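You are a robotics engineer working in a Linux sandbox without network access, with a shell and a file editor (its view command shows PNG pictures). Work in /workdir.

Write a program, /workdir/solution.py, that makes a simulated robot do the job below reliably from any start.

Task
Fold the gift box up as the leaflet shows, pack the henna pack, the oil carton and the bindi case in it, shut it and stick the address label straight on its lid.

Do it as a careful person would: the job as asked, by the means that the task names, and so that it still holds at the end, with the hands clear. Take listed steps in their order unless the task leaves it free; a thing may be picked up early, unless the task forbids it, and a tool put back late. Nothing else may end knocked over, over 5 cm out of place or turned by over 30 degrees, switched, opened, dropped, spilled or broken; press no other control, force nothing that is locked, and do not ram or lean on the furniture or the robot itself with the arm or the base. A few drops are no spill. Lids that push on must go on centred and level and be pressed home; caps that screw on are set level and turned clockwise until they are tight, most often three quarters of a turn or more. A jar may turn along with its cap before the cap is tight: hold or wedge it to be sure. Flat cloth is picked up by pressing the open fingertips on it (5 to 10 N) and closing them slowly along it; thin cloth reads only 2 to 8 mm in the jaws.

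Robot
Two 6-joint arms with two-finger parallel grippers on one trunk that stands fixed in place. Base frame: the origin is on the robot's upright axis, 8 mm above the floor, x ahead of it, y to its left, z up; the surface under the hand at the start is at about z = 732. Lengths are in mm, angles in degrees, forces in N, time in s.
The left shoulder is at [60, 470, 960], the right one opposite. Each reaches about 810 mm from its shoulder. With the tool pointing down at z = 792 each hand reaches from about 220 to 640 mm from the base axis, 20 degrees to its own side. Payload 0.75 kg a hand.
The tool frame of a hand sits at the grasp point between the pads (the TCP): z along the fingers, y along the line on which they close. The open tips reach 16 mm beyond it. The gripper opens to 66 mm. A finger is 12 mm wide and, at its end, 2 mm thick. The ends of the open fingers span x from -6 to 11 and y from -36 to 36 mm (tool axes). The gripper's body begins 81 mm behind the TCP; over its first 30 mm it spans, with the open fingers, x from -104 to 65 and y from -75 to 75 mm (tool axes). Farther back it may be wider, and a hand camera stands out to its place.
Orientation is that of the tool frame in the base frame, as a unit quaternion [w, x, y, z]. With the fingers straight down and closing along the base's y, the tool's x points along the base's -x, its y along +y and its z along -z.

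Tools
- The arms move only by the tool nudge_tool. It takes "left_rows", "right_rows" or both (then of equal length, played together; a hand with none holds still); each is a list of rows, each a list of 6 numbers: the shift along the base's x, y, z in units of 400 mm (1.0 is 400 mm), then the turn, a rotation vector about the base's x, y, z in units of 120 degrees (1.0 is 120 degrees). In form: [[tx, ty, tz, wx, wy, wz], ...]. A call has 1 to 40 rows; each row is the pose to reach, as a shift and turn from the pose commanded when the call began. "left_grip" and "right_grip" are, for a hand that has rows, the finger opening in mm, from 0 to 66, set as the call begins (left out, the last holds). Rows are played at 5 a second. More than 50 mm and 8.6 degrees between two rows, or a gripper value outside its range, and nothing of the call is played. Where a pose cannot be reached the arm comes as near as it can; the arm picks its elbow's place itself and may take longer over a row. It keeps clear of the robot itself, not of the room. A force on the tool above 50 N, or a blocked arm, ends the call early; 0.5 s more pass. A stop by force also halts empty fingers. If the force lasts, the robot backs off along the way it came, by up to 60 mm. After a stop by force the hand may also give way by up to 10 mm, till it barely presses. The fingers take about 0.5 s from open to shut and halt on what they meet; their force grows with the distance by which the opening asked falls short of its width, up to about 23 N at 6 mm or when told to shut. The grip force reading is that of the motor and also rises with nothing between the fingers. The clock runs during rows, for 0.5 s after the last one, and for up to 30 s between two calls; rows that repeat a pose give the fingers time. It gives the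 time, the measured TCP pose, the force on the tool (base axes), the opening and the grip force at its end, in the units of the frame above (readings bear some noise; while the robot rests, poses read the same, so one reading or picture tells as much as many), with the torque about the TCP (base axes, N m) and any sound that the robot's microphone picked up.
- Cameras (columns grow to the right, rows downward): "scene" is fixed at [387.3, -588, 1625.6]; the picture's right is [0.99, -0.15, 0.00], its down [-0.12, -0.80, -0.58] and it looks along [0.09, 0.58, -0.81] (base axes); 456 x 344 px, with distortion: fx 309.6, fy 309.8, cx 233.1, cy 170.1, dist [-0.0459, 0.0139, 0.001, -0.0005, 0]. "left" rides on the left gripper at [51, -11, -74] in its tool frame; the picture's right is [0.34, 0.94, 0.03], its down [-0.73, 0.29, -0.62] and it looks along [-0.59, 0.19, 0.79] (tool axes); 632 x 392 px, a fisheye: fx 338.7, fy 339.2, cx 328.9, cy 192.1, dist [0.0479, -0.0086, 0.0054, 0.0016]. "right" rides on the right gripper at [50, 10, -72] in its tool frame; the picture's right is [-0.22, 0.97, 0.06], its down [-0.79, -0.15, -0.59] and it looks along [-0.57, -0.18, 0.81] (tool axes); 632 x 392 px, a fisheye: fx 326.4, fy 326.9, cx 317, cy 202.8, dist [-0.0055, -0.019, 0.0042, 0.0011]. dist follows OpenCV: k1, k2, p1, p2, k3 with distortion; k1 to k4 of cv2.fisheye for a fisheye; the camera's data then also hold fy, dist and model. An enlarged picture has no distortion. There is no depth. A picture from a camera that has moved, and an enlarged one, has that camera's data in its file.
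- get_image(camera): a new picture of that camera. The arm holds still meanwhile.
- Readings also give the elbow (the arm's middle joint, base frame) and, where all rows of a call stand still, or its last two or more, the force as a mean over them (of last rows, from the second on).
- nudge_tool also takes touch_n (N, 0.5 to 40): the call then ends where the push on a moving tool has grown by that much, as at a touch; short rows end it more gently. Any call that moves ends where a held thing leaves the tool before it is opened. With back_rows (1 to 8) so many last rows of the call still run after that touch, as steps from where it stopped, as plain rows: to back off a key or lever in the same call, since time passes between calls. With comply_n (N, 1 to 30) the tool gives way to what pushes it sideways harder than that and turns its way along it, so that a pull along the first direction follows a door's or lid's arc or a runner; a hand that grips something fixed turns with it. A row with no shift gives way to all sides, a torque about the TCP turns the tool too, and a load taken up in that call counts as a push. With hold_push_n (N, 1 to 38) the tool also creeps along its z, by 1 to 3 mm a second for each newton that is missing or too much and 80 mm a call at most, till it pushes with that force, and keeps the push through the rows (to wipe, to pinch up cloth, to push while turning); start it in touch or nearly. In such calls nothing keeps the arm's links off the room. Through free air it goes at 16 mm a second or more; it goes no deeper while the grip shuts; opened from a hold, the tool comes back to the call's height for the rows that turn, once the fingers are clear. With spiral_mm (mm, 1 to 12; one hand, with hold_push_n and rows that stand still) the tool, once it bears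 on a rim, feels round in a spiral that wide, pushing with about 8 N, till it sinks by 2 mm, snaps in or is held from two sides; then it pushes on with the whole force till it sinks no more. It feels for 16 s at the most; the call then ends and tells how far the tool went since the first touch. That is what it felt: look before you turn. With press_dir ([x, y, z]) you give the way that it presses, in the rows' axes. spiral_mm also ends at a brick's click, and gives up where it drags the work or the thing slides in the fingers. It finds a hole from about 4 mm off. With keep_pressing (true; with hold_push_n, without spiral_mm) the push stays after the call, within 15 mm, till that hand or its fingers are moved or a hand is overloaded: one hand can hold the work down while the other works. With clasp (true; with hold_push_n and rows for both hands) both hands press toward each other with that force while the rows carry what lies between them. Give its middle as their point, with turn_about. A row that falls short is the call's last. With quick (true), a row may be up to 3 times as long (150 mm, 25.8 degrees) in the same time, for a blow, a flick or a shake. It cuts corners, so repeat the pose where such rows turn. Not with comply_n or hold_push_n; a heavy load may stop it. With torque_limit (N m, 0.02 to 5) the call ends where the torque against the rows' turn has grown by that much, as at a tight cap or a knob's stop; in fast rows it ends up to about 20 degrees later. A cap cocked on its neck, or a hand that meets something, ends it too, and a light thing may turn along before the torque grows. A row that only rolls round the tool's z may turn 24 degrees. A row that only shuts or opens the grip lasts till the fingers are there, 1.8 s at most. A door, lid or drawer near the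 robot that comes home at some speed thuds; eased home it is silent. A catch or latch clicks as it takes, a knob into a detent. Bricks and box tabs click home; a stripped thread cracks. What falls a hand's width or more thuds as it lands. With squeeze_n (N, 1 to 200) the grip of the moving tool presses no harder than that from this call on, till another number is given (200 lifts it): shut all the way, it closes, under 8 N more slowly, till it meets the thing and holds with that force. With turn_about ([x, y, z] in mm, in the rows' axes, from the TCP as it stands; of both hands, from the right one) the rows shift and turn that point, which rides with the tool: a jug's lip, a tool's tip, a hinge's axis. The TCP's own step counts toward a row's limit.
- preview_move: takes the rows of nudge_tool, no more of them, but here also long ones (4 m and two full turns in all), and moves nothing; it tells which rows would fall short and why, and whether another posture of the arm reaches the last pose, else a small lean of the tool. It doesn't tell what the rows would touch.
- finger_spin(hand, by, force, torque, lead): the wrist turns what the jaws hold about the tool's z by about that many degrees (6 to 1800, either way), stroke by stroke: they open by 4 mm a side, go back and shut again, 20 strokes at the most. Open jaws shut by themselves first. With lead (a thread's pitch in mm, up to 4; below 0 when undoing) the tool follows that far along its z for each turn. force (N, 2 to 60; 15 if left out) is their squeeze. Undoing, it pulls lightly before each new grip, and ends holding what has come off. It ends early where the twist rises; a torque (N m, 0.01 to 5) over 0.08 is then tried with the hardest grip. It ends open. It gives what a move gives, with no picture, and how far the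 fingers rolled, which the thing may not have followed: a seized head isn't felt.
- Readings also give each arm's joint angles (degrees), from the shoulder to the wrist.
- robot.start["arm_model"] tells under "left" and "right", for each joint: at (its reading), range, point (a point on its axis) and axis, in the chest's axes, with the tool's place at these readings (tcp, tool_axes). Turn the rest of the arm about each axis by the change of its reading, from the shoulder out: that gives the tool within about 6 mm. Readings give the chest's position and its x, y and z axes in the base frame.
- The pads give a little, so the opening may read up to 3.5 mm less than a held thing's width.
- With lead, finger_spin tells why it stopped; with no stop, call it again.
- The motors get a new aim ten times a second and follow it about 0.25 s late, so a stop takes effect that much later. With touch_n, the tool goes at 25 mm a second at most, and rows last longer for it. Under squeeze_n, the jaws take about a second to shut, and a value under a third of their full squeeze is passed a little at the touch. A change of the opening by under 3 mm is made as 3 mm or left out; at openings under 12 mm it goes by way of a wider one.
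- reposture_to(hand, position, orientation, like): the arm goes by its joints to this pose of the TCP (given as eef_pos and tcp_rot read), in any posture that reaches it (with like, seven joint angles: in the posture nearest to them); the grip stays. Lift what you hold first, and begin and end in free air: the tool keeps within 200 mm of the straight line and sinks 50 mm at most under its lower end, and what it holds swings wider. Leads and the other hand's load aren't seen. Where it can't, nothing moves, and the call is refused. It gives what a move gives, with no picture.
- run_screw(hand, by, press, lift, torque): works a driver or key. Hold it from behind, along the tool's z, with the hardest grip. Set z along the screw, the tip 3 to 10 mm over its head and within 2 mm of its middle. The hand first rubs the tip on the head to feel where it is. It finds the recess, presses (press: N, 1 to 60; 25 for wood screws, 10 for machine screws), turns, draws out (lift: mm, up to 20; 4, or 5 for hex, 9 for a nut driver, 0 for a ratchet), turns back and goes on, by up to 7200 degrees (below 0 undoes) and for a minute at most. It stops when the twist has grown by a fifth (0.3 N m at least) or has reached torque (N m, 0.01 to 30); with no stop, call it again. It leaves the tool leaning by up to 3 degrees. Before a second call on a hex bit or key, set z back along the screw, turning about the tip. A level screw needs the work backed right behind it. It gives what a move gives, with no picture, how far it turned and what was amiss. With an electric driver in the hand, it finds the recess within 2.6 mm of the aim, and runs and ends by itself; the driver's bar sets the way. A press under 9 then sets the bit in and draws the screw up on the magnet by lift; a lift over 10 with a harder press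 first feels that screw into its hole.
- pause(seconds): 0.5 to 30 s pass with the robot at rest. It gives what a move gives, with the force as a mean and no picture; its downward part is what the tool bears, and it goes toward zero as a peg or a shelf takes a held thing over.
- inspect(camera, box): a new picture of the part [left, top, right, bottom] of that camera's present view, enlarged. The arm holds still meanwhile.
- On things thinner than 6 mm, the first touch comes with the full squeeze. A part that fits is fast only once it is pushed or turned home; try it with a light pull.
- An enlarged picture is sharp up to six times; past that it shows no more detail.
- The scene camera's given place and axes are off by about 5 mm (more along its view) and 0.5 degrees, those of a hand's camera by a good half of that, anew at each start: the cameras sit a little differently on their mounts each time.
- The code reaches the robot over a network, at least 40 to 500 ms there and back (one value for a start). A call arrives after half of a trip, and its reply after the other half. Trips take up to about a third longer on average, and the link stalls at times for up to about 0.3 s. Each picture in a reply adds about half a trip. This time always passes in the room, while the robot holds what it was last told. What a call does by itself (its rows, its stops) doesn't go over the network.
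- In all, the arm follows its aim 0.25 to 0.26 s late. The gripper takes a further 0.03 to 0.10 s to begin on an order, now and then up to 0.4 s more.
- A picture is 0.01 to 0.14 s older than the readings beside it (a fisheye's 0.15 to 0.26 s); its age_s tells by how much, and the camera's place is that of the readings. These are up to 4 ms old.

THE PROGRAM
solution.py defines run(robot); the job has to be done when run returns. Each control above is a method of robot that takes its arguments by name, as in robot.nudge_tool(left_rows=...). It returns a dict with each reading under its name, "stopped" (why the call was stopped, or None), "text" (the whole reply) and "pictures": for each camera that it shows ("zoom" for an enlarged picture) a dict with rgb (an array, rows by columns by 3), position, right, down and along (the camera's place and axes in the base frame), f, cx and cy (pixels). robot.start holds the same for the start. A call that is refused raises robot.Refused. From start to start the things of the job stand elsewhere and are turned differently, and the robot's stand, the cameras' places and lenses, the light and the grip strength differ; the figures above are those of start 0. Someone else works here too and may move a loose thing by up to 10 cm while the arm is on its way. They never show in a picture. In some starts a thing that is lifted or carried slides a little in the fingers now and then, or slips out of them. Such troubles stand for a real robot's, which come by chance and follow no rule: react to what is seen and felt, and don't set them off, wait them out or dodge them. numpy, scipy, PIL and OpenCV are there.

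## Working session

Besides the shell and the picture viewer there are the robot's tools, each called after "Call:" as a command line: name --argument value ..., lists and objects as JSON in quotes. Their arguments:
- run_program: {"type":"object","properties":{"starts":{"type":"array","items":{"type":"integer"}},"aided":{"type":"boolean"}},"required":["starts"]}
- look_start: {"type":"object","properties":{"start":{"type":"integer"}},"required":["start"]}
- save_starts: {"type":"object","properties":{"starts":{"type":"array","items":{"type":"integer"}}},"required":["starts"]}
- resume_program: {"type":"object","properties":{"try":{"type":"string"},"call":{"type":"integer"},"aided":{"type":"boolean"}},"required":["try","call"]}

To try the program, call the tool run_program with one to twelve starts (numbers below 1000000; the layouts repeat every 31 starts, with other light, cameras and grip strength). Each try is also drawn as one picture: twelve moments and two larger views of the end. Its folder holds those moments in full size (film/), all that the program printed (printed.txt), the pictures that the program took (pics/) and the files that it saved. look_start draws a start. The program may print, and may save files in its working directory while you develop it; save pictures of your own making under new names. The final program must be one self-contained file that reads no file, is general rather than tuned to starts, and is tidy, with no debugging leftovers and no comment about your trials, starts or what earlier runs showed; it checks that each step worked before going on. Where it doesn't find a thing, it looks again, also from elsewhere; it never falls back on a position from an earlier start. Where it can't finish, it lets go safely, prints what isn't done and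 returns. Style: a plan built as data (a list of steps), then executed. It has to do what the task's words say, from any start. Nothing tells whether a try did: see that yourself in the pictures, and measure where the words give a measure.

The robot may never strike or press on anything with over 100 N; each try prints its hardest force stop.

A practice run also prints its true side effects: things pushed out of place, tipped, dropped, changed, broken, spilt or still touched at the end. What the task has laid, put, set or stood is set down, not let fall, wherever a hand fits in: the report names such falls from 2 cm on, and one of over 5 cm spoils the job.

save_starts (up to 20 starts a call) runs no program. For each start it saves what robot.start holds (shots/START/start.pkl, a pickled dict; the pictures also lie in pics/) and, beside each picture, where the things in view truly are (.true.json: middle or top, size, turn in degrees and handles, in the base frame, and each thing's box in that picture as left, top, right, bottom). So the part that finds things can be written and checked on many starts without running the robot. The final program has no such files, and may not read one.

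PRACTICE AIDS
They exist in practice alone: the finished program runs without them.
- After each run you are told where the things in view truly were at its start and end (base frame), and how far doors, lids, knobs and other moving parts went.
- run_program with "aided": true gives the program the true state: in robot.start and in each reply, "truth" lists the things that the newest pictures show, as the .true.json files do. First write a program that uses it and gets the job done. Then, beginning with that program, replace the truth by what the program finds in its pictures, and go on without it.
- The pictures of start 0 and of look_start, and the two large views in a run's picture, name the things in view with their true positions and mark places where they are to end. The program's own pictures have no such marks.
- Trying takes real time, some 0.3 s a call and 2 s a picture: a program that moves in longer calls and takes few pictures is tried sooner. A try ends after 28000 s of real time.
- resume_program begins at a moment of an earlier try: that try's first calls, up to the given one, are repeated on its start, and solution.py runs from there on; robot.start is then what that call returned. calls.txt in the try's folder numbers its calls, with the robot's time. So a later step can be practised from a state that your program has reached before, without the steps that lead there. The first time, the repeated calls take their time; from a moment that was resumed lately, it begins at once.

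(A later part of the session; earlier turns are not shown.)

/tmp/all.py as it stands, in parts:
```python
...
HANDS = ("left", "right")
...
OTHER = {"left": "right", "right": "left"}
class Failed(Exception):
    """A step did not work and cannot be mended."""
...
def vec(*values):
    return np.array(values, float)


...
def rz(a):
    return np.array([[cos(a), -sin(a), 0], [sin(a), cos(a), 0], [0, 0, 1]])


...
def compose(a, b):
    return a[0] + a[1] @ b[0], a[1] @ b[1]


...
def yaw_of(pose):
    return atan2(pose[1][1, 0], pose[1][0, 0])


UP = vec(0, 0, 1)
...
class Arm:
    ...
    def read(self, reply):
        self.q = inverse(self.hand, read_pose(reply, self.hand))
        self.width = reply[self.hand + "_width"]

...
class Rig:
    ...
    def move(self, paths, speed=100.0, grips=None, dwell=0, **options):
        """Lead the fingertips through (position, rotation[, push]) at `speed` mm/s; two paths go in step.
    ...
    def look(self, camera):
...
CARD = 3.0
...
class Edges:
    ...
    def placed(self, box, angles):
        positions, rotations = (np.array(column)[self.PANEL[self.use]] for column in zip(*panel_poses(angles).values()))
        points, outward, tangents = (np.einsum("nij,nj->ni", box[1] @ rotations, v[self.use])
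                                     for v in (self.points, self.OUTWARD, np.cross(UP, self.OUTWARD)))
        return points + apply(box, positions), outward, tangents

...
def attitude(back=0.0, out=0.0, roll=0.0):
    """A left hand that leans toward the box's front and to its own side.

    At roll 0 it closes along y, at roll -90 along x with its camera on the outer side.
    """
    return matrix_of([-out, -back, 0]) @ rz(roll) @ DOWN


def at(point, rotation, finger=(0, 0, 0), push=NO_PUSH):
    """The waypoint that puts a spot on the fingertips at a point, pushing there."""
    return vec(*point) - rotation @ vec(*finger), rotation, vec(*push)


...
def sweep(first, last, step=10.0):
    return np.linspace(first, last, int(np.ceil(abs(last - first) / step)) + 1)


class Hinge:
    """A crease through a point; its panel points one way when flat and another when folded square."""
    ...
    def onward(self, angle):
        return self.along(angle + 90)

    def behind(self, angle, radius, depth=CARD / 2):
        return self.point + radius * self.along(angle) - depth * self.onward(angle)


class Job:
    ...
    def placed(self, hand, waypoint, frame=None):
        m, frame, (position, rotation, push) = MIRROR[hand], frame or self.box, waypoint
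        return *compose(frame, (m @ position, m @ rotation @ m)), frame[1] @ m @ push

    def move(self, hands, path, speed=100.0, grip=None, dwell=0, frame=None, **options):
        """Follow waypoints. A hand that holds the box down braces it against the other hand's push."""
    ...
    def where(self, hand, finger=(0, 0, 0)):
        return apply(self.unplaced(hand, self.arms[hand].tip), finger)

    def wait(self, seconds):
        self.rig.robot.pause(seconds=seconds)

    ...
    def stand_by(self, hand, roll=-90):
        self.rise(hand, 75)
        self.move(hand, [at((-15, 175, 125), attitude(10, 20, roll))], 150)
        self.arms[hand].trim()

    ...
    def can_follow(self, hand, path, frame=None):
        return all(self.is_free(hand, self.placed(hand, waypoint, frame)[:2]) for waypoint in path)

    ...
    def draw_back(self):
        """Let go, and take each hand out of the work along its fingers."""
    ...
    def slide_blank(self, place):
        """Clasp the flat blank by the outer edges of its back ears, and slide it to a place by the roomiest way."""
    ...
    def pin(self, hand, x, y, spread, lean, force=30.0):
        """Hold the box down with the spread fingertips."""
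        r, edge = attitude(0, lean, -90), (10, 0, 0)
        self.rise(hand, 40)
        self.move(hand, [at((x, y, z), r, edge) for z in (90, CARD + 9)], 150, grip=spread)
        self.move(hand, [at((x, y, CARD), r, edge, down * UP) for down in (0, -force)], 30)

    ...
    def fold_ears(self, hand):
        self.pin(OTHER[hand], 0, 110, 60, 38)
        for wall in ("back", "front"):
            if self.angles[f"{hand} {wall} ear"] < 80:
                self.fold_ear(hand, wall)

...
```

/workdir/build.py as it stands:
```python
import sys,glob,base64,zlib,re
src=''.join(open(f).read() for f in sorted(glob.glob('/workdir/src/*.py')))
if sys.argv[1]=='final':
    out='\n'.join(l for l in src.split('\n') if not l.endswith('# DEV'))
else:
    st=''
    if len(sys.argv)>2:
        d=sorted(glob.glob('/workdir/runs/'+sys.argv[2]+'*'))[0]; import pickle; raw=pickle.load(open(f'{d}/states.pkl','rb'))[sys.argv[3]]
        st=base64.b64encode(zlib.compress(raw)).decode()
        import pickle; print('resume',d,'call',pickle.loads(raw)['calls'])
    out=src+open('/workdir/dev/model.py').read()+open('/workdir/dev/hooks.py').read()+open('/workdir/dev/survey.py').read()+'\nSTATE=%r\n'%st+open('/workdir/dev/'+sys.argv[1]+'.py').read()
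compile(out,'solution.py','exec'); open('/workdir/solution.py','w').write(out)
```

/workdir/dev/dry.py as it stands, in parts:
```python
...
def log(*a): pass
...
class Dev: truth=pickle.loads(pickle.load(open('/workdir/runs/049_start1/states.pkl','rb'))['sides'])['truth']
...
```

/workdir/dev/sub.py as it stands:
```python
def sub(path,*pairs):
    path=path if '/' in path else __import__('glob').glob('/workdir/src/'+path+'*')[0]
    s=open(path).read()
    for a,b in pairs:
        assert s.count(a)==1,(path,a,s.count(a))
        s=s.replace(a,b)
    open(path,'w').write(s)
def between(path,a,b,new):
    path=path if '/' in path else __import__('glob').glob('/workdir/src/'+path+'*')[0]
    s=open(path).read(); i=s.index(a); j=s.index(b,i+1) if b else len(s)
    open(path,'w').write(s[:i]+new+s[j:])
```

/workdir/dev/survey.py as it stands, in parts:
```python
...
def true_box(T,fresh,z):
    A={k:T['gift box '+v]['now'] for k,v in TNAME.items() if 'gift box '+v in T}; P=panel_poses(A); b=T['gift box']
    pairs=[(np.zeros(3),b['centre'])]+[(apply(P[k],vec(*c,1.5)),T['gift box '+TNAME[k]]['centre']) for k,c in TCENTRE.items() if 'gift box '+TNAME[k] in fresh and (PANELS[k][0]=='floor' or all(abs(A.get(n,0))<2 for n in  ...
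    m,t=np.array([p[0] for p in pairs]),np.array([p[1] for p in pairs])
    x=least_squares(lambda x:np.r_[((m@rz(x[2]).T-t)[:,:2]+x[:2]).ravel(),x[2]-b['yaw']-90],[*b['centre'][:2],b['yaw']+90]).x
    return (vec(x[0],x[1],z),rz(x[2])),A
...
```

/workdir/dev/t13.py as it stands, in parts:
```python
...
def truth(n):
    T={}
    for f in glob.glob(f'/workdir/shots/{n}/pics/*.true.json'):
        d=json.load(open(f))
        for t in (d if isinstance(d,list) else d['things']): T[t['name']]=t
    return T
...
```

```bash
cd /workdir && python3 - <<'E'
exec(open('dev/sub.py').read())
between('54','\n        def spot(lean, out, z',None,'''
        def spot(out, z, inward=0, down=0):
            return at((68, 131.4 + out, z), attitude(lean, 12), corner, (0, -inward, -down))

        corner = (10, 16, 0)
        for lean in (8, 16, 24, 32):
            if all(self.can_follow(hand, [spot(5, 0), spot(5, 105)], pose) for hand in HANDS for pose in [start] + way):
                break
        self.move(HANDS, [spot(5, 105), spot(5, 9)], 150, grip=32)
        self.move(HANDS, [spot(5, 1), spot(4, 1, 0, 6)], 25)
        self.move(HANDS, [spot(0, 0, 4, 7)] + [spot(0, 0, 9, down) for down in (6, 5, 4, 3)], 25, dwell=2)
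        self.move(HANDS, [spot(0, 0, 9, down) for down in (2, 1)] + [spot(0, z, 9) for z in (0, 1, 3, 6)], 25)
        if sum(self.where(hand, corner)[1] for hand in HANDS) < 250:
            raise Failed("the flat box slipped from the fingers")
        self.rig.move({hand: [self.placed(hand, spot(0, 6, 9), pose) for pose in way] for hand in HANDS}, 50, dwell=1)
        self.box = place
        self.move(HANDS, [spot(0, 4), spot(8, 5), spot(8, 72)], 80)
''')
between('56','    def fold_ears(self','    def land_on_ears','''    def fold_ears(self, hand):
        """Turn in the two ears of a side, and crease them together with the open fingers."""
        self.pin(OTHER[hand], 0, 110, 60, 38)
        for wall in ("back", "front"):
            if self.angles[f"{hand} {wall} ear"] < 45:
                self.turn_ear(hand, wall)
        r = attitude(0, 42, -90)
        self.move(hand, [at((0, 150, 35), r)], 120, grip=58, dwell=1)
        self.move(hand, [at((0, y, z), r, push=(0, -push, 0)) for y, z, push in ((125, 20, 0), (92, 18, 3))], 50)
        self.move(hand, [at((0, 50, 15), r, push=(0, -5, 0))], 40, grip=66)
        self.wait(11)
        self.move(hand, [at((0, 90, 20), r), at((0, 115, 25), r), at((0, 150, 85), r)], 80)

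    def turn_ear(self, hand, wall):
        upright, angle = Hinge((51.6, 85, CARD / 2), (1, 0, 0)), self.angles[wall]
        m, r = vec(1 if wall == "back" else -1, 1, 1), attitude(0, 36, -90)
        hinge = Hinge(m * upright.behind(angle, 17, 0), (0, 1, 0), m * upright.onward(angle))
        first, last = hinge.behind(-32, 40, 5), hinge.behind(85, 32, 5)
        self.move(hand, [at(first + (0, 40, 25), r), at(first + 4 * UP, r)], 150, grip=0)
        self.move(hand, [at(hinge.behind(a, 32, 5), r, push=1.7 * hinge.onward(a)) for a in sweep(0, 115, 15)], 70, dwell=5)
        self.move(hand, [at(last, r), at(last + (0, 65, 20), r)], 120)

''')
E
cat > dev/e63.py <<'E'
def tbox(): return true_box(Dev.truth,Dev.fresh,Dev.truth['gift box']['centre'][2]-1.5)
def reloc(job):
    job.rig.look('scene'); b,A=tbox(); b=compose(job.G,b); job.box=(vec(*b[0][:2],job.box[0][2]),rz(yaw_of(b)))
def experiment(job):
    a=job.box; b=(vec(375,45,a[0][2]),rz(0)); c=(vec(320,20,a[0][2]),rz(-12))
    for h in HANDS: job.stand_by(h)
    for p in (b,c,a,b):
        try: job.slide_blank(p)
        except Failed as e: log(e); job.draw_back()
        reloc(job); log('RESULT',(job.box[0]-p[0]).round(1),round(yaw_of(job.box)-yaw_of(p),1))
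E
python3 dev/dryfull.py "[4,9,17,16]" 2>&1 | grep -v 'shut_lid' | cut -c1-170 | head -30; python3 build.py e63 061_start9 s3
```

```text
== 4 ['[381. -90.] -8', '[ 357. -100.] 4', '[375.   0.] 0', '[375.   0.] 0']
  turn_ear/fold_ears L card -11 rail left wing 9
  turn_ear/fold_ears L card -1 rail left wing 0
  fold_ears L card -13 rail left wing 3
  fold_ears L card -13 rail left wing 0
  turn_ear/fold_ears L card -11 rail right wing 9
  turn_ear/fold_ears L card -1 rail right wing 0
  fold_ears L card -13 rail right wing 3
  fold_ears L card -13 rail right wing 0
  drag_box/make_room R card 0 cam flap 10
== 9 ['[375.  45.] 0', '[375.   0.] 0', '[375.   0.] 0', '[375.   0.] 0']
  turn_ear/fold_ears L card -11 rail left wing 9
  turn_ear/fold_ears L card -1 rail left wing 0
  fold_ears L card -13 rail left wing 3
  fold_ears L card -13 rail left wing 0
  turn_ear/fold_ears L card -11 rail right wing 9
  turn_ear/fold_ears L card -1 rail right wing 0
  fold_ears L card -13 rail right wing 3
  fold_ears L card -13 rail right wing 0
== 17 ['[399. 100.] 4', '[381.  75.] 0', '[393.  40.] 4', '[393.  40.] 4']
  turn_ear/fold_ears L card -11 rail left wing 9
  turn_ear/fold_ears L card -1 rail left wing 0
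  fold_ears L card -13 rail left wing 3
  fold_ears L card -13 rail left wing 0
  turn_ear/fold_ears L card -11 rail right wing 9
  turn_ear/fold_ears L card -1 rail right wing 0
  fold_ears L card -13 rail right wing 3
  fold_ears L card -13 rail right wing 0
  pinch_side/roll_right_side R joint 2 j1 2
== 16 ['[363. -80.] 4', '[363. -80.] 4', '[363. -15.] -8', '[363. -15.] -8']
resume /workdir/runs/061_start9 call 67
```

Call:
resume_program --try "061_start9" --call 67 --aided true

```text
start 9: the program ran to its end; ended at 186 s after 46 calls; force stops 0; side effects: none; picture: runs/062_start9/film.png
truly, at the start (base frame, mm): gift box middle [356.0, 79.0, 750.0], turned -119.0 degrees; henna pack middle [260.0, 308.0, 765.0], turned -14.0 degrees; gift box inside top [360.0, 77.0, 752.0], turned -119.0 degrees; oil carton middle [314.0, 393.0, 767.0], turned -103.0 degrees; bindi case middle [326.0, 472.0, 764.0], turned -25.0 degrees; address label middle [417.0, -300.0, 824.0], turned -65.0 degrees; gift box right outer wall middle [301.0, -22.0, 750.0], turned to -0.0 degrees (shut 90.0, open 0.0); gift box right wall top middle [287.0, -48.0, 750.0], turned to -0.0 degrees (shut 90.0, open 0.0); gift box right front ear middle [238.0, 22.0, 750.0], turned to -0.0 degrees (shut 90.0, open 0.0); gift box right inner wall middle [273.0, -74.0, 750.0], turned to 0.0 degrees (shut 90.0, open 0.0); gift box right back ear middle [372.0, -52.0, 750.0], turned to 0.0 degrees (shut 90.0, open 0.0); gift box front wall middle [288.0, 116.0, 750.0], turned to 0.0 degrees (shut 90.0, open 0.0); gift box back wall middle [425.0, 42.0, 750.0], turned to -0.0 degrees (shut 90.0, open 0.0); gift board middle [287.0, 398.0, 752.0], turned 172.0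 degrees; gift box right lid wing middle [446.0, -80.0, 750.0], turned to 0.0 degrees (shut 90.0, open 0.0); gift box lid middle [492.0, 5.0, 750.0], turned to -0.0 degrees (shut 90.0, open 0.0)
truly, at the end (base frame, mm): gift box middle [274.0, -36.0, 750.0], turned -119.0 degrees; henna pack middle [260.0, 308.0, 765.0], turned -14.0 degrees; gift box inside top [277.0, -38.0, 752.0], turned -119.0 degrees; oil carton middle [314.0, 393.0, 767.0], turned -103.0 degrees; bindi case middle [326.0, 472.0, 764.0], turned -25.0 degrees; address label middle [417.0, -300.0, 824.0], turned -65.0 degrees; gift box left back ear middle [392.0, 21.0, 751.0], turned to 1.4 degrees (shut 90.0, open 0.0); gift box right back ear middle [289.0, -167.0, 750.0], turned to 0.1 degrees (shut 90.0, open 0.0); gift box left wall top middle [343.0, 91.0, 750.0], turned to 0.0 degrees (shut 90.0, open 0.0); gift box left outer wall middle [329.0, 65.0, 750.0], turned to -0.0 degrees (shut 90.0, open 0.0); gift box left inner wall middle [357.0, 116.0, 750.0], turned to 0.0 degrees (shut 90.0, open 0.0); gift box back wall middle [342.0, -74.0, 750.0], turned to -0.0 degrees (shut 90.0, open 0.0); gift box right outer wall middle [218.0, -137.0, 750.0], turned to -0.0 degrees (shut 90.0, open 0.0); gift box right lid wing middle [364.0, -195.0, 750.0], turned to 0.0 degrees (shut 90.0, open 0.0); gift box left lid wing middle [456.0, -27.0, 750.0], turned to 0.0 degrees (shut 90.0, open 0.0); gift box right wall top middle [204.0, -163.0, 750.0], turned to -0.0 degrees (shut 90.0, open 0.0)
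truly, parts that move: gift box right outer wall turns from 90 (shut) to 0 (open) degrees: -0 at the start, -0 to -0 on the way, -0 at the end; gift box right wall top turns from 90 (shut) to 0 (open) degrees: -0 at the start, -0 to -0 on the way, -0 at the end; gift box right front ear turns from 90 (shut) to 0 (open) degrees: -0 at the start, -0 to -0 on the way, -0 at the end; gift box right inner wall turns from 90 (shut) to 0 (open) degrees: 0 at the start, 0 to 0 on the way, 0 at the end; gift box right back ear turns from 90 (shut) to 0 (open) degrees: 0 at the start, 0 to 0.2 on the way, 0.1 at the end; gift box front wall turns from 90 (shut) to 0 (open) degrees: 0 at the start, 0 to 0 on the way, 0 at the end; gift box back wall turns from 90 (shut) to 0 (open) degrees: -0 at the start, -0 to -0 on the way, -0 at the end; gift box right lid wing turns from 90 (shut) to 0 (open) degrees: 0 at the start, 0 to 0 on the way, 0 at the end
```

```bash
cd /workdir && ./L 062 40 150
```

```text
runs/062_start9
13:08
#78 R [73 -104 23] e[-0.6 2.7 1.2] F[1 6 -2] w52 |  
#79 R [67 -114 62] e[-0.1 -0.5 0.5] F[1 7 -2] w52 |  
RESULT [-35.6   0.7   0. ] -29.4
#81 L [78 121 14] e[-0.9 -1.6 2 ] F[2 1 2] w32 R [78 -121 14] e[-0.6 -0.1 -0.1] F[1 1 2] w32 |  
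#82 L [78 120 6] e[-2.1 0.1 -0 ] F[-0 1 9] w32 R [78 -120 6] e[-0.8 -2.8 -1.7] F[-0 -1 9] w32 |  
#83 L [78 116 5] e[-6 -35 3.7] F[-0 -1 -0] w32 R [78 -116 5] e[-3.2 11 8.3] F[-0 -2 -2] w32 | box[317,21,750] Lbe=1 
#84 L [78 116 11] e[-7.7 -35.5 -1 ] F[1 -1 -4] w32 R [78 -116 11] e[-2.5 13 8.2] F[1 1 -3] w32 |  
the flat box slipped from the fingers
#85 L [70 81 13] e[-1.2 -0.5 -2.4] F[-2 1 -2] w32 |  
#86 L [70 81 14] e[0.4 -0.6 -2.5] F[4 -0 -2] w52 |  
#87 L [65 91 53] e[0 -0.1 -2.6] F[7 -1 -2] w52 |  
#88 R [75 -104 22] e[0.7 -1.4 -0.7] F[0 1 -3] w32 |  
#89 R [75 -104 23] e[0.1 -0.7 -0.9] F[-0 4 -3] w52 |  
#90 R [69 -114 62] e[0.1 0.5 -0.8] F[0 5 -2] w52 |  
RESULT [-0.6 -3.6  0. ] -17.4
#92 L [78 121 14] e[-0.4 -2.2 1.9] F[1 1 1] w32 R [78 -121 14] e[-1.5 -0.7 1.1] F[0 2 2] w32 |  
#93 L [78 120 6] e[-0.7 -0.6 0.1] F[1 1 7] w32 R [78 -120 6] e[-1 -3.4 -1.5] F[-1 -0 10] w32 |  
#94 L [78 116 5] e[-9.1 -34.3 3 ] F[-2 0 -0] w32 R [78 -116 5] e[-3.3 12.8 7.8] F[-0 2 -3] w32 | box[296,-7,750] 
#95 L [78 116 11] e[-10.2 -34.3 -0.5] F[0 -1 -3] w32 R [78 -116 11] e[-3.7 13.9 8.3] F[0 2 -3] w32 |  
the flat box slipped from the fingers
#96 L [67 82 13] e[-1.3 -0 -1 ] F[4 -0 -2] w32 |  
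#97 L [67 83 14] e[-1.5 -0.5 -1.9] F[6 -2 -2] w52 |  
#98 L [62 92 54] e[0 -0.5 -1.3] F[7 -2 -2] w52 |  
#99 R [73 -103 22] e[0.1 0 0.1] F[1 6 -2] w32 |  
#100 R [73 -103 23] e[-1.1 -0.8 -1.6] F[-0 4 -2] w52 |  
#101 R [68 -113 63] e[-0.4 1.3 -0.2] F[0 6 -3] w52 |  
RESULT [-60.5 -86.3   0. ] -0.6
#103 L [78 121 14] e[-0.8 -1.2 4 ] F[2 0 3] w32 R [78 -121 14] e[-0.5 -1.7 -1.5] F[-1 2 2] w32 |  
#104 L [78 120 6] e[-1.4 0.8 -0.1] F[-2 1 9] w32 R [78 -120 6] e[-0.3 -3 -2 ] F[-1 -1 14] w32 |  
#105 L [78 116 5] e[-10.4 -34.6 3.3] F[-2 0 -1] w32 R [78 -116 5] e[-2.4 12.5 7.4] F[-0 -2 -3] w32 | box[274,-36,750] 
#106 L [78 116 11] e[-11.1 -35.2 0.6] F[1 0 -2] w32 R [78 -116 11] e[-2.1 15.4 8.5] F[-0 1 -4] w32 |  
the flat box slipped from the fingers
#107 L [66 81 14] e[-2.4 -0.3 -3.1] F[-1 1 -2] w32 |  
#108 L [66 82 15] e[-1.5 0.3 -3.6] F[1 1 -3] w52 |  
#109 L [61 91 55] e[0.1 -0.5 -2.9] F[7 -3 -2] w52 |  
#110 R [75 -101 23] e[-0.7 0.1 0.7] F[-0 1 -3] w32 |  
#111 R [75 -101 24] e[-0.6 1.2 0.9] F[0 1 -3] w52 |  
#112 R [69 -112 63] e[0.6 0.7 -0.4] F[1 5 -2] w52 |  
RESULT [-99.2 -85.7   0. ] -29.0
END box[274, -36, 750] y-29 t0 Lbe=1
```

```bash
cd /workdir && wc -l src/* && ls dev runs | head -200
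```

```text
  161 src/10_geometry.py
  184 src/20_motion.py
  190 src/30_vision.py
   40 src/35_model.py
  103 src/37_track.py
   92 src/38_things.py
   90 src/40_calibrate.py
   16 src/45_needs.py
  133 src/50_job.py
   93 src/52_look.py
   66 src/54_place.py
  256 src/56_fold.py
  178 src/60_pack.py
   70 src/65_label.py
   83 src/70_plan.py
 1755 total
dev:
base0.py
base1.py
blank.py
cal.pkl
cam.py
dry.py
dryfull.py
e1.py
e2.py
e3.py
e4.py
e5.py
e6.py
e60.py
e61.py
e62.py
e63.py
e7.py
full.py
hooks.py
kin.py
label_lay.py
lib.py
model.py
stats.py
steps.pkl
sub.py
survey.py
t1.py
t10.py
t11.py
t12.py
t13.py
t14.py
t15.py
t16.py
t17.py
t18.py
t19.py
t2.py
t20.py
t21.py
t22.py
t23.py
t24.py
t25.py
t26.py
t27.py
t28.py
t29.py
t3.py
t4.py
t40.py
t41.py
t5.py
t6.py
t7.py
t8.py
t9.py

runs:
002_start0
003_start0
004_start2
005_start1
005_start8
006_start1
007_start1
008_start1
009_start1
010_start1
011_start1
012_start1
013_start1
014_start1
015_start1
016_start1
017_start1
018_start1
019_start1
020_start1
021_start1
022_start1
023_start1
024_start1
025_start1
026_start1
027_start1
028_start1
029_start1
030_start1
031_start1
032_start1
033_start1
034_start1
035_start1
036_start1
037_start1
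038_start1
039_start1
040_start1
041_start1
042_start1
043_start1
044_start1
045_start1
046_start1
047_start1
048_start1
049_start1
050_start1
051_start1
052_start1
053_start1
054_start1
055_start0
055_start11
055_start13
055_start14
055_start15
055_start16
055_start17
055_start19
055_start2
055_start4
055_start6
055_start9
056_start0
056_start14
056_start2
056_start4
056_start6
056_start9
057_start0
058_start6
059_start9
060_start9
061_start0
061_start14
061_start2
061_start4
061_start6
061_start9
062_start9
```

```bash
cd /workdir && cat src/10_geometry.py src/20_motion.py
```

```text
"""Fold a roll-end gift box, pack three gifts in it, shut it and label its lid.

Lengths are in mm and angles in degrees. A pose is a pair (position, rotation matrix).
The box frame has its origin on the table under the middle of the box's floor,
x from the front wall to the back wall, y to the left and z up.
"""
import collections
import contextlib
import functools
import itertools
import re

import cv2
import numpy as np
from scipy import ndimage as ndi
from scipy.optimize import least_squares
from scipy.spatial.transform import Rotation

HANDS = ("left", "right")
SIDE = {"left": 1.0, "right": -1.0}
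OTHER = {"left": "right", "right": "left"}


class Failed(Exception):
    """A step did not work and cannot be mended."""


# ---------------------------------------------------------------- geometry

def vec(*values):
    return np.array(values, float)


def unit(v):
    return v / np.linalg.norm(v, axis=-1, keepdims=True)


def cos(angle):
    return np.cos(np.radians(angle))


def sin(angle):
    return np.sin(np.radians(angle))


def atan2(y, x):
    return np.degrees(np.arctan2(y, x))


def acos(c):
    return np.degrees(np.arccos(np.clip(c, -1, 1)))


def wrap(angle, period=360.0):
    return (angle + period / 2) % period - period / 2


def rx(a):
    return np.array([[1, 0, 0], [0, cos(a), -sin(a)], [0, sin(a), cos(a)]])


def ry(a):
    return np.array([[cos(a), 0, sin(a)], [0, 1, 0], [-sin(a), 0, cos(a)]])


def rz(a):
    return np.array([[cos(a), -sin(a), 0], [sin(a), cos(a), 0], [0, 0, 1]])


def turn_of(matrix):
    return Rotation.from_matrix(matrix).as_rotvec(degrees=True)


def matrix_of(turn):
    return Rotation.from_rotvec(turn, degrees=True).as_matrix()


def compose(a, b):
    return a[0] + a[1] @ b[0], a[1] @ b[1]


def invert(a):
    return -a[1].T @ a[0], a[1].T


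def apply(pose, points):
    return np.asarray(points, float) @ pose[1].T + pose[0]


def blend(a, b, share):
    return a[0] + share * (b[0] - a[0]), matrix_of(share * turn_of(b[1] @ a[1].T)) @ a[1]


def yaw_of(pose):
    return atan2(pose[1][1, 0], pose[1][0, 0])


UP = vec(0, 0, 1)
DOWN = ry(180)

# ---------------------------------------------------------------- arm kinematics

UPPER_ARM, FOREARM, WRIST_TO_TCP, ELBOW_CRANK = 305.94, 300.0, 199.8, 11.31
TCP_TO_TIP = 16.0
JOINT_LOW = vec(-173, -100, 22, -173, 8, -173)
JOINT_HIGH = vec(173, 68, 174, 173, 123, 173)


def shoulder(hand):
    return vec(60, 470 * SIDE[hand], 960)


def chain(hand, q):
    """The TCP pose, and a point on each joint's axis and that axis."""
    s = -SIDE[hand]
    waist = rz(s * q[0])
    fore = waist @ ry(q[1] + q[2])
    rolled = fore @ rz(s * q[3])
    tool = rolled @ ry(q[4]) @ rz(s * q[5])
    root = shoulder(hand)
    elbow = root + waist @ ry(q[1] + ELBOW_CRANK)[:, 2] * UPPER_ARM
    wrist = elbow + fore[:, 2] * FOREARM
    points = np.array([root, root, elbow, wrist, wrist, wrist])
    axes = np.array([s * UP, waist[:, 1], waist[:, 1], s * fore[:, 2], rolled[:, 1], s * tool[:, 2]])
    return (wrist + tool[:, 2] * WRIST_TO_TCP, tool), points, axes


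def forward(hand, q):
    return chain(hand, q)[0]


def inverse(hand, pose):
    """Joint angles, elbow up, for a TCP pose."""
    s = -SIDE[hand]
    w = pose[0] - pose[1][:, 2] * WRIST_TO_TCP - shoulder(hand)
    bearing, reach = atan2(w[1], w[0]), np.linalg.norm(w)
    lift = acos((UPPER_ARM ** 2 + reach ** 2 - FOREARM ** 2) / (2 * UPPER_ARM * reach))
    bend = acos((reach ** 2 - UPPER_ARM ** 2 - FOREARM ** 2) / (2 * UPPER_ARM * FOREARM))
    upper = atan2(np.hypot(w[0], w[1]), w[2]) - lift - ELBOW_CRANK
    elbow = bend + ELBOW_CRANK
    m = (rz(bearing) @ ry(upper + elbow)).T @ pose[1]
    return vec(s * bearing, upper, elbow, s * atan2(m[1, 2], m[0, 2]), acos(m[2, 2]), s * atan2(m[2, 1], -m[2, 0]))


def gravity_load(hand, q):
    """Rough torque of the arm's own weight on each joint, in N m."""
    (_, tool), points, axes = chain(hand, q)
    root, elbow, wrist = points[0], points[2], points[3]
    links = ((0.8, root + 0.7 * (elbow - root), 2), (0.75, elbow + 0.6 * (wrist - elbow), 3),
             (0.9, wrist + tool @ vec(-12, 0, 90), 6))
    load = np.zeros(6)
    for mass, centre, n in links:
        lever = centre - points[:n]
        load[:n] += 0.00981 * mass * (lever[:, 0] * axes[:n, 1] - lever[:, 1] * axes[:n, 0])
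    return load


def read_pose(reply, hand):
    w, x, y, z = reply[hand + "_tcp_rot"]
    return vec(*reply[hand + "_eef_pos"]), Rotation.from_quat([x, y, z, w]).as_matrix()


# ---------------------------------------------------------------- motion

# Boxes round the fingers, the rail, the camera, its mount and the wrist, in the fingertips' frame.
HAND_PARTS = np.array([((-19, -50, -40), (16, 50, 0)), ((-29, -61, -90), (27, 61, -40)), ((-38, -78, -120), (20, 78, -90)),
                       ((35, -30, -125), (65, 30, -86)), ((-110, -24, -155), (-40, 24, -110)), ((-32, -32, -245), (32, 32, -120))])
BODY = np.array([(x, y, z) for y in range(-660, 661, 15)
                 for x, z in ((80, 888), (110, 888), (140, 888), (171, 888), (171, 860), (171, 830), (171, 800))], float)


def clearance(tip, points):
    """How far a hand keeps from the nearest of some points."""
    points = apply(invert(tip), points)[:, None]
    return np.maximum(HAND_PARTS[:, 0] - points, points - HAND_PARTS[:, 1]).max(-1).min()


def finger_shapes(width):
    """Points round each finger, in the fingertips' frame."""
    ends = [[(x, y + width / 2, z) for x in xs for y in (-1, thick)] for xs, thick, z in (((-6, 11), 3, 1), ((-25, 19), 24, -55))]
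    points = np.linspace(*ends, 5).reshape(-1, 3)
    return points, points * (1, -1, 1)


class Arm:
    """One arm: where its fingertips truly are, and what to command to get them somewhere."""

    SAG = vec(0, -0.15, -0.13, -0.55, -0.4, 0)
    FRICTION = vec(0.28, 0.7, 0.38, 0.1, 0.1, 0.3)
    COMPLIANCE = vec(0.6, 0.21, 0.26, 0.85, 0.5, 1.5)
    push = np.zeros(3)
    lead = np.zeros(6)
    trims = 12

    def __init__(self, hand, reply):
        self.hand = hand
        self.offset, self.flex, self.shift = np.zeros(6), np.zeros(6), np.zeros(3)
        self.sag, self.friction = self.SAG.copy(), self.FRICTION.copy()
        self.heading = np.zeros(6)
        self.history = []
        self.read(reply)
        self.aim = self.q.copy()
        self.command = forward(hand, self.motor_angles(self.q, self.heading))[0], DOWN

    def read(self, reply):
        self.q = inverse(self.hand, read_pose(reply, self.hand))
        self.width = reply[self.hand + "_width"]

    def tip_at(self, q):
        p, r = forward(self.hand, q + self.offset + self.flex * gravity_load(self.hand, q))
        return p + self.shift + TCP_TO_TIP * r[:, 2], r

    @property
    def tip(self):
        return self.tip_at(self.q)

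    @property
    def goal(self):
        return self.tip_at(self.aim)

    def joints_for(self, tip):
        q = inverse(self.hand, (tip[0] - self.shift - TCP_TO_TIP * tip[1][:, 2], tip[1])) - self.offset
        return q - self.flex * gravity_load(self.hand, q - self.flex * gravity_load(self.hand, q))

    def reaches(self, tip, margin=0.0):
        q = self.joints_for(tip)
        return bool(np.all(q > JOINT_LOW + margin) and np.all(q < JOINT_HIGH - margin))

    def motor_angles(self, q, heading):
        return q + self.sag * gravity_load(self.hand, q) + self.friction * heading

    def rows_for(self, steps):
        """Rows that lead the joints by their sag, their friction and the push wanted at each pose."""
        origin, rows = self.command, []
        for tip, self.push in steps:
            q = self.joints_for(tip)
            _, points, axes = chain(self.hand, q)
            lead = self.COMPLIANCE * np.sum(np.cross(tip[0] - points, self.push) * axes, 1) / 1000
            self.heading = np.clip(self.heading + (q + lead - self.aim - self.lead) / 0.1, -1, 1)
            self.aim, self.lead = q, lead
            self.command = forward(self.hand, self.motor_angles(q, self.heading) + lead)
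            rows.append(np.r_[(self.command[0] - origin[0]) / 400, turn_of(self.command[1] @ origin[1].T) / 120].tolist())
        return rows

    def halt(self):
        """After a stop the robot commands the pose at which the arm stays where it is."""
        self.command = forward(self.hand, self.q + 0.85 * self.sag * gravity_load(self.hand, self.q))
        self.aim, self.push, self.lead, self.heading, self.trims = self.q, np.zeros(3), np.zeros(6), np.zeros(6), 1

    def trim(self):
        """After a move through free air: correct the command's zero by the running mean of the misses."""
        self.trims += 1
        self.command = blend(self.command, forward(self.hand, self.motor_angles(self.q, self.heading)), 1 / self.trims)

    def remember(self):
        self.history.append((self.command, self.q, self.heading, gravity_load(self.hand, self.q)))

    def learn_servo(self):
        """Fit sag, friction and the command's zero to the moves remembered in free air."""
        spread = np.r_[[6.0] * 3, [0.3] * 3, 0.001, 0.02, 0.02, 0.1, 0.1, 0.001, 0.3 * self.FRICTION]

        def misfit(x):
            errors = [inverse(self.hand, (p + x[:3], r @ matrix_of(x[3:6]))) - q
                      - (self.SAG + x[6:12]) * load - (self.FRICTION + x[12:]) * heading
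                      for (p, r), q, heading, load in self.history]
            return np.r_[(np.array(errors) / vec(0.08, 0.2, 0.2, 0.2, 0.2, 0.2)).ravel(), x / spread]

        x = least_squares(misfit, np.zeros(18), loss="soft_l1", max_nfev=8).x
        self.command = self.command[0] + x[:3], self.command[1] @ matrix_of(x[3:6])
        self.sag, self.friction = self.SAG + x[6:12], self.FRICTION + x[12:]
        self.history = []


class Rig:
    """Both arms and the cameras."""

    def __init__(self, robot):
        self.robot = robot
        self.reply = robot.start
        self.arms = {hand: Arm(hand, robot.start) for hand in HANDS}
        self.mounts = {hand: compose(invert(self.arms[hand].tip), camera_pose(robot.start["pictures"][hand]))
                       for hand in HANDS}
        self.given_mounts = dict(self.mounts)

    def spread(self, paths, speed):
        """Each hand's waypoints as one (pose, push) for each row."""
        tips = {hand: [(self.arms[hand].goal, self.arms[hand].push)] for hand in paths}
        for leg in range(max(len(path) for path in paths.values())):
            ends = {}
            for hand, path in paths.items():
                position, rotation, push = (*path[min(leg, len(path) - 1)], np.zeros(3))[:3]
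                ends[hand] = *tips[hand][-1], (position, rotation), push
            count = max(max(np.linalg.norm(b[0] - a[0]) / min(speed / 5, 32), np.linalg.norm(g - f) / 5,
                            np.linalg.norm(turn_of(b[1] @ a[1].T)) / min(speed / 10, 5.5)) for a, f, b, g in ends.values())
            count = max(1, int(np.ceil(count - 1e-3)))
            for hand, (a, f, b, g) in ends.items():
                tips[hand] += [(blend(a, b, t), f + t * (g - f)) for t in np.arange(1, count + 1) / count]
        return {hand: poses[1:] for hand, poses in tips.items()}

    def move(self, paths, speed=100.0, grips=None, dwell=0, **options):
        """Lead the fingertips through (position, rotation[, push]) at `speed` mm/s; two paths go in step.

        Returns all that the robot told meanwhile.
        """
        tips = {hand: poses + poses[-1:] * dwell for hand, poses in self.spread(paths, speed).items()}
        for hand, poses in tips.items():
            if not all(self.arms[hand].reaches(pose) for pose, _ in poses):
                raise Failed(f"the {hand} hand cannot reach along its path")
        heard = ""
        for first in range(0, len(next(iter(tips.values()))), 40):
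            call = {hand + "_rows": self.arms[hand].rows_for(poses[first:first + 40]) for hand, poses in tips.items()}
            call.update({hand + "_grip": float(width) for hand, width in (grips or {}).items() if first == 0})
            heard += self.play(dict(call, **options))
            if self.reply["stopped"]:
                rest = {hand: [(*arm.goal, arm.push)] for hand, arm in self.arms.items()}
                for arm in self.arms.values():
                    arm.halt()
                if "left the tool" not in self.reply["stopped"]:
                    raise Failed("a hand ran into something")
                row = first + int(re.search(r"\d+", self.reply["stopped"]).group())
                rest.update({hand: [(*pose, push) for pose, push in poses[min(row, len(poses)) - 1:]] for hand, poses in tips.items()})
                return heard + self.move(rest, speed, grips, **options)
        return heard

    def play(self, call):
        self.reply = self.robot.nudge_tool(**call)
        for arm in self.arms.values():
            arm.read(self.reply)
        if "out of reach" in self.reply["text"]:
            raise Failed("a pose was out of reach")
        return self.reply["text"]

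    def grip(self, hand, width, **options):
        self.move({hand: [(*self.arms[hand].goal, self.arms[hand].push)]}, grips={hand: width}, dwell=3, **options)
        return self.arms[hand].width

    def look(self, camera):
        picture = self.robot.get_image(camera=camera)["pictures"][camera]
        pose = compose(self.arms[camera].tip, self.mounts[camera]) if camera in HANDS else camera_pose(picture)
        view = View(picture, pose)
        for arm in self.arms.values():
            for finger in finger_shapes(arm.width):
                view.hide(apply(arm.tip, finger))
        return view
```

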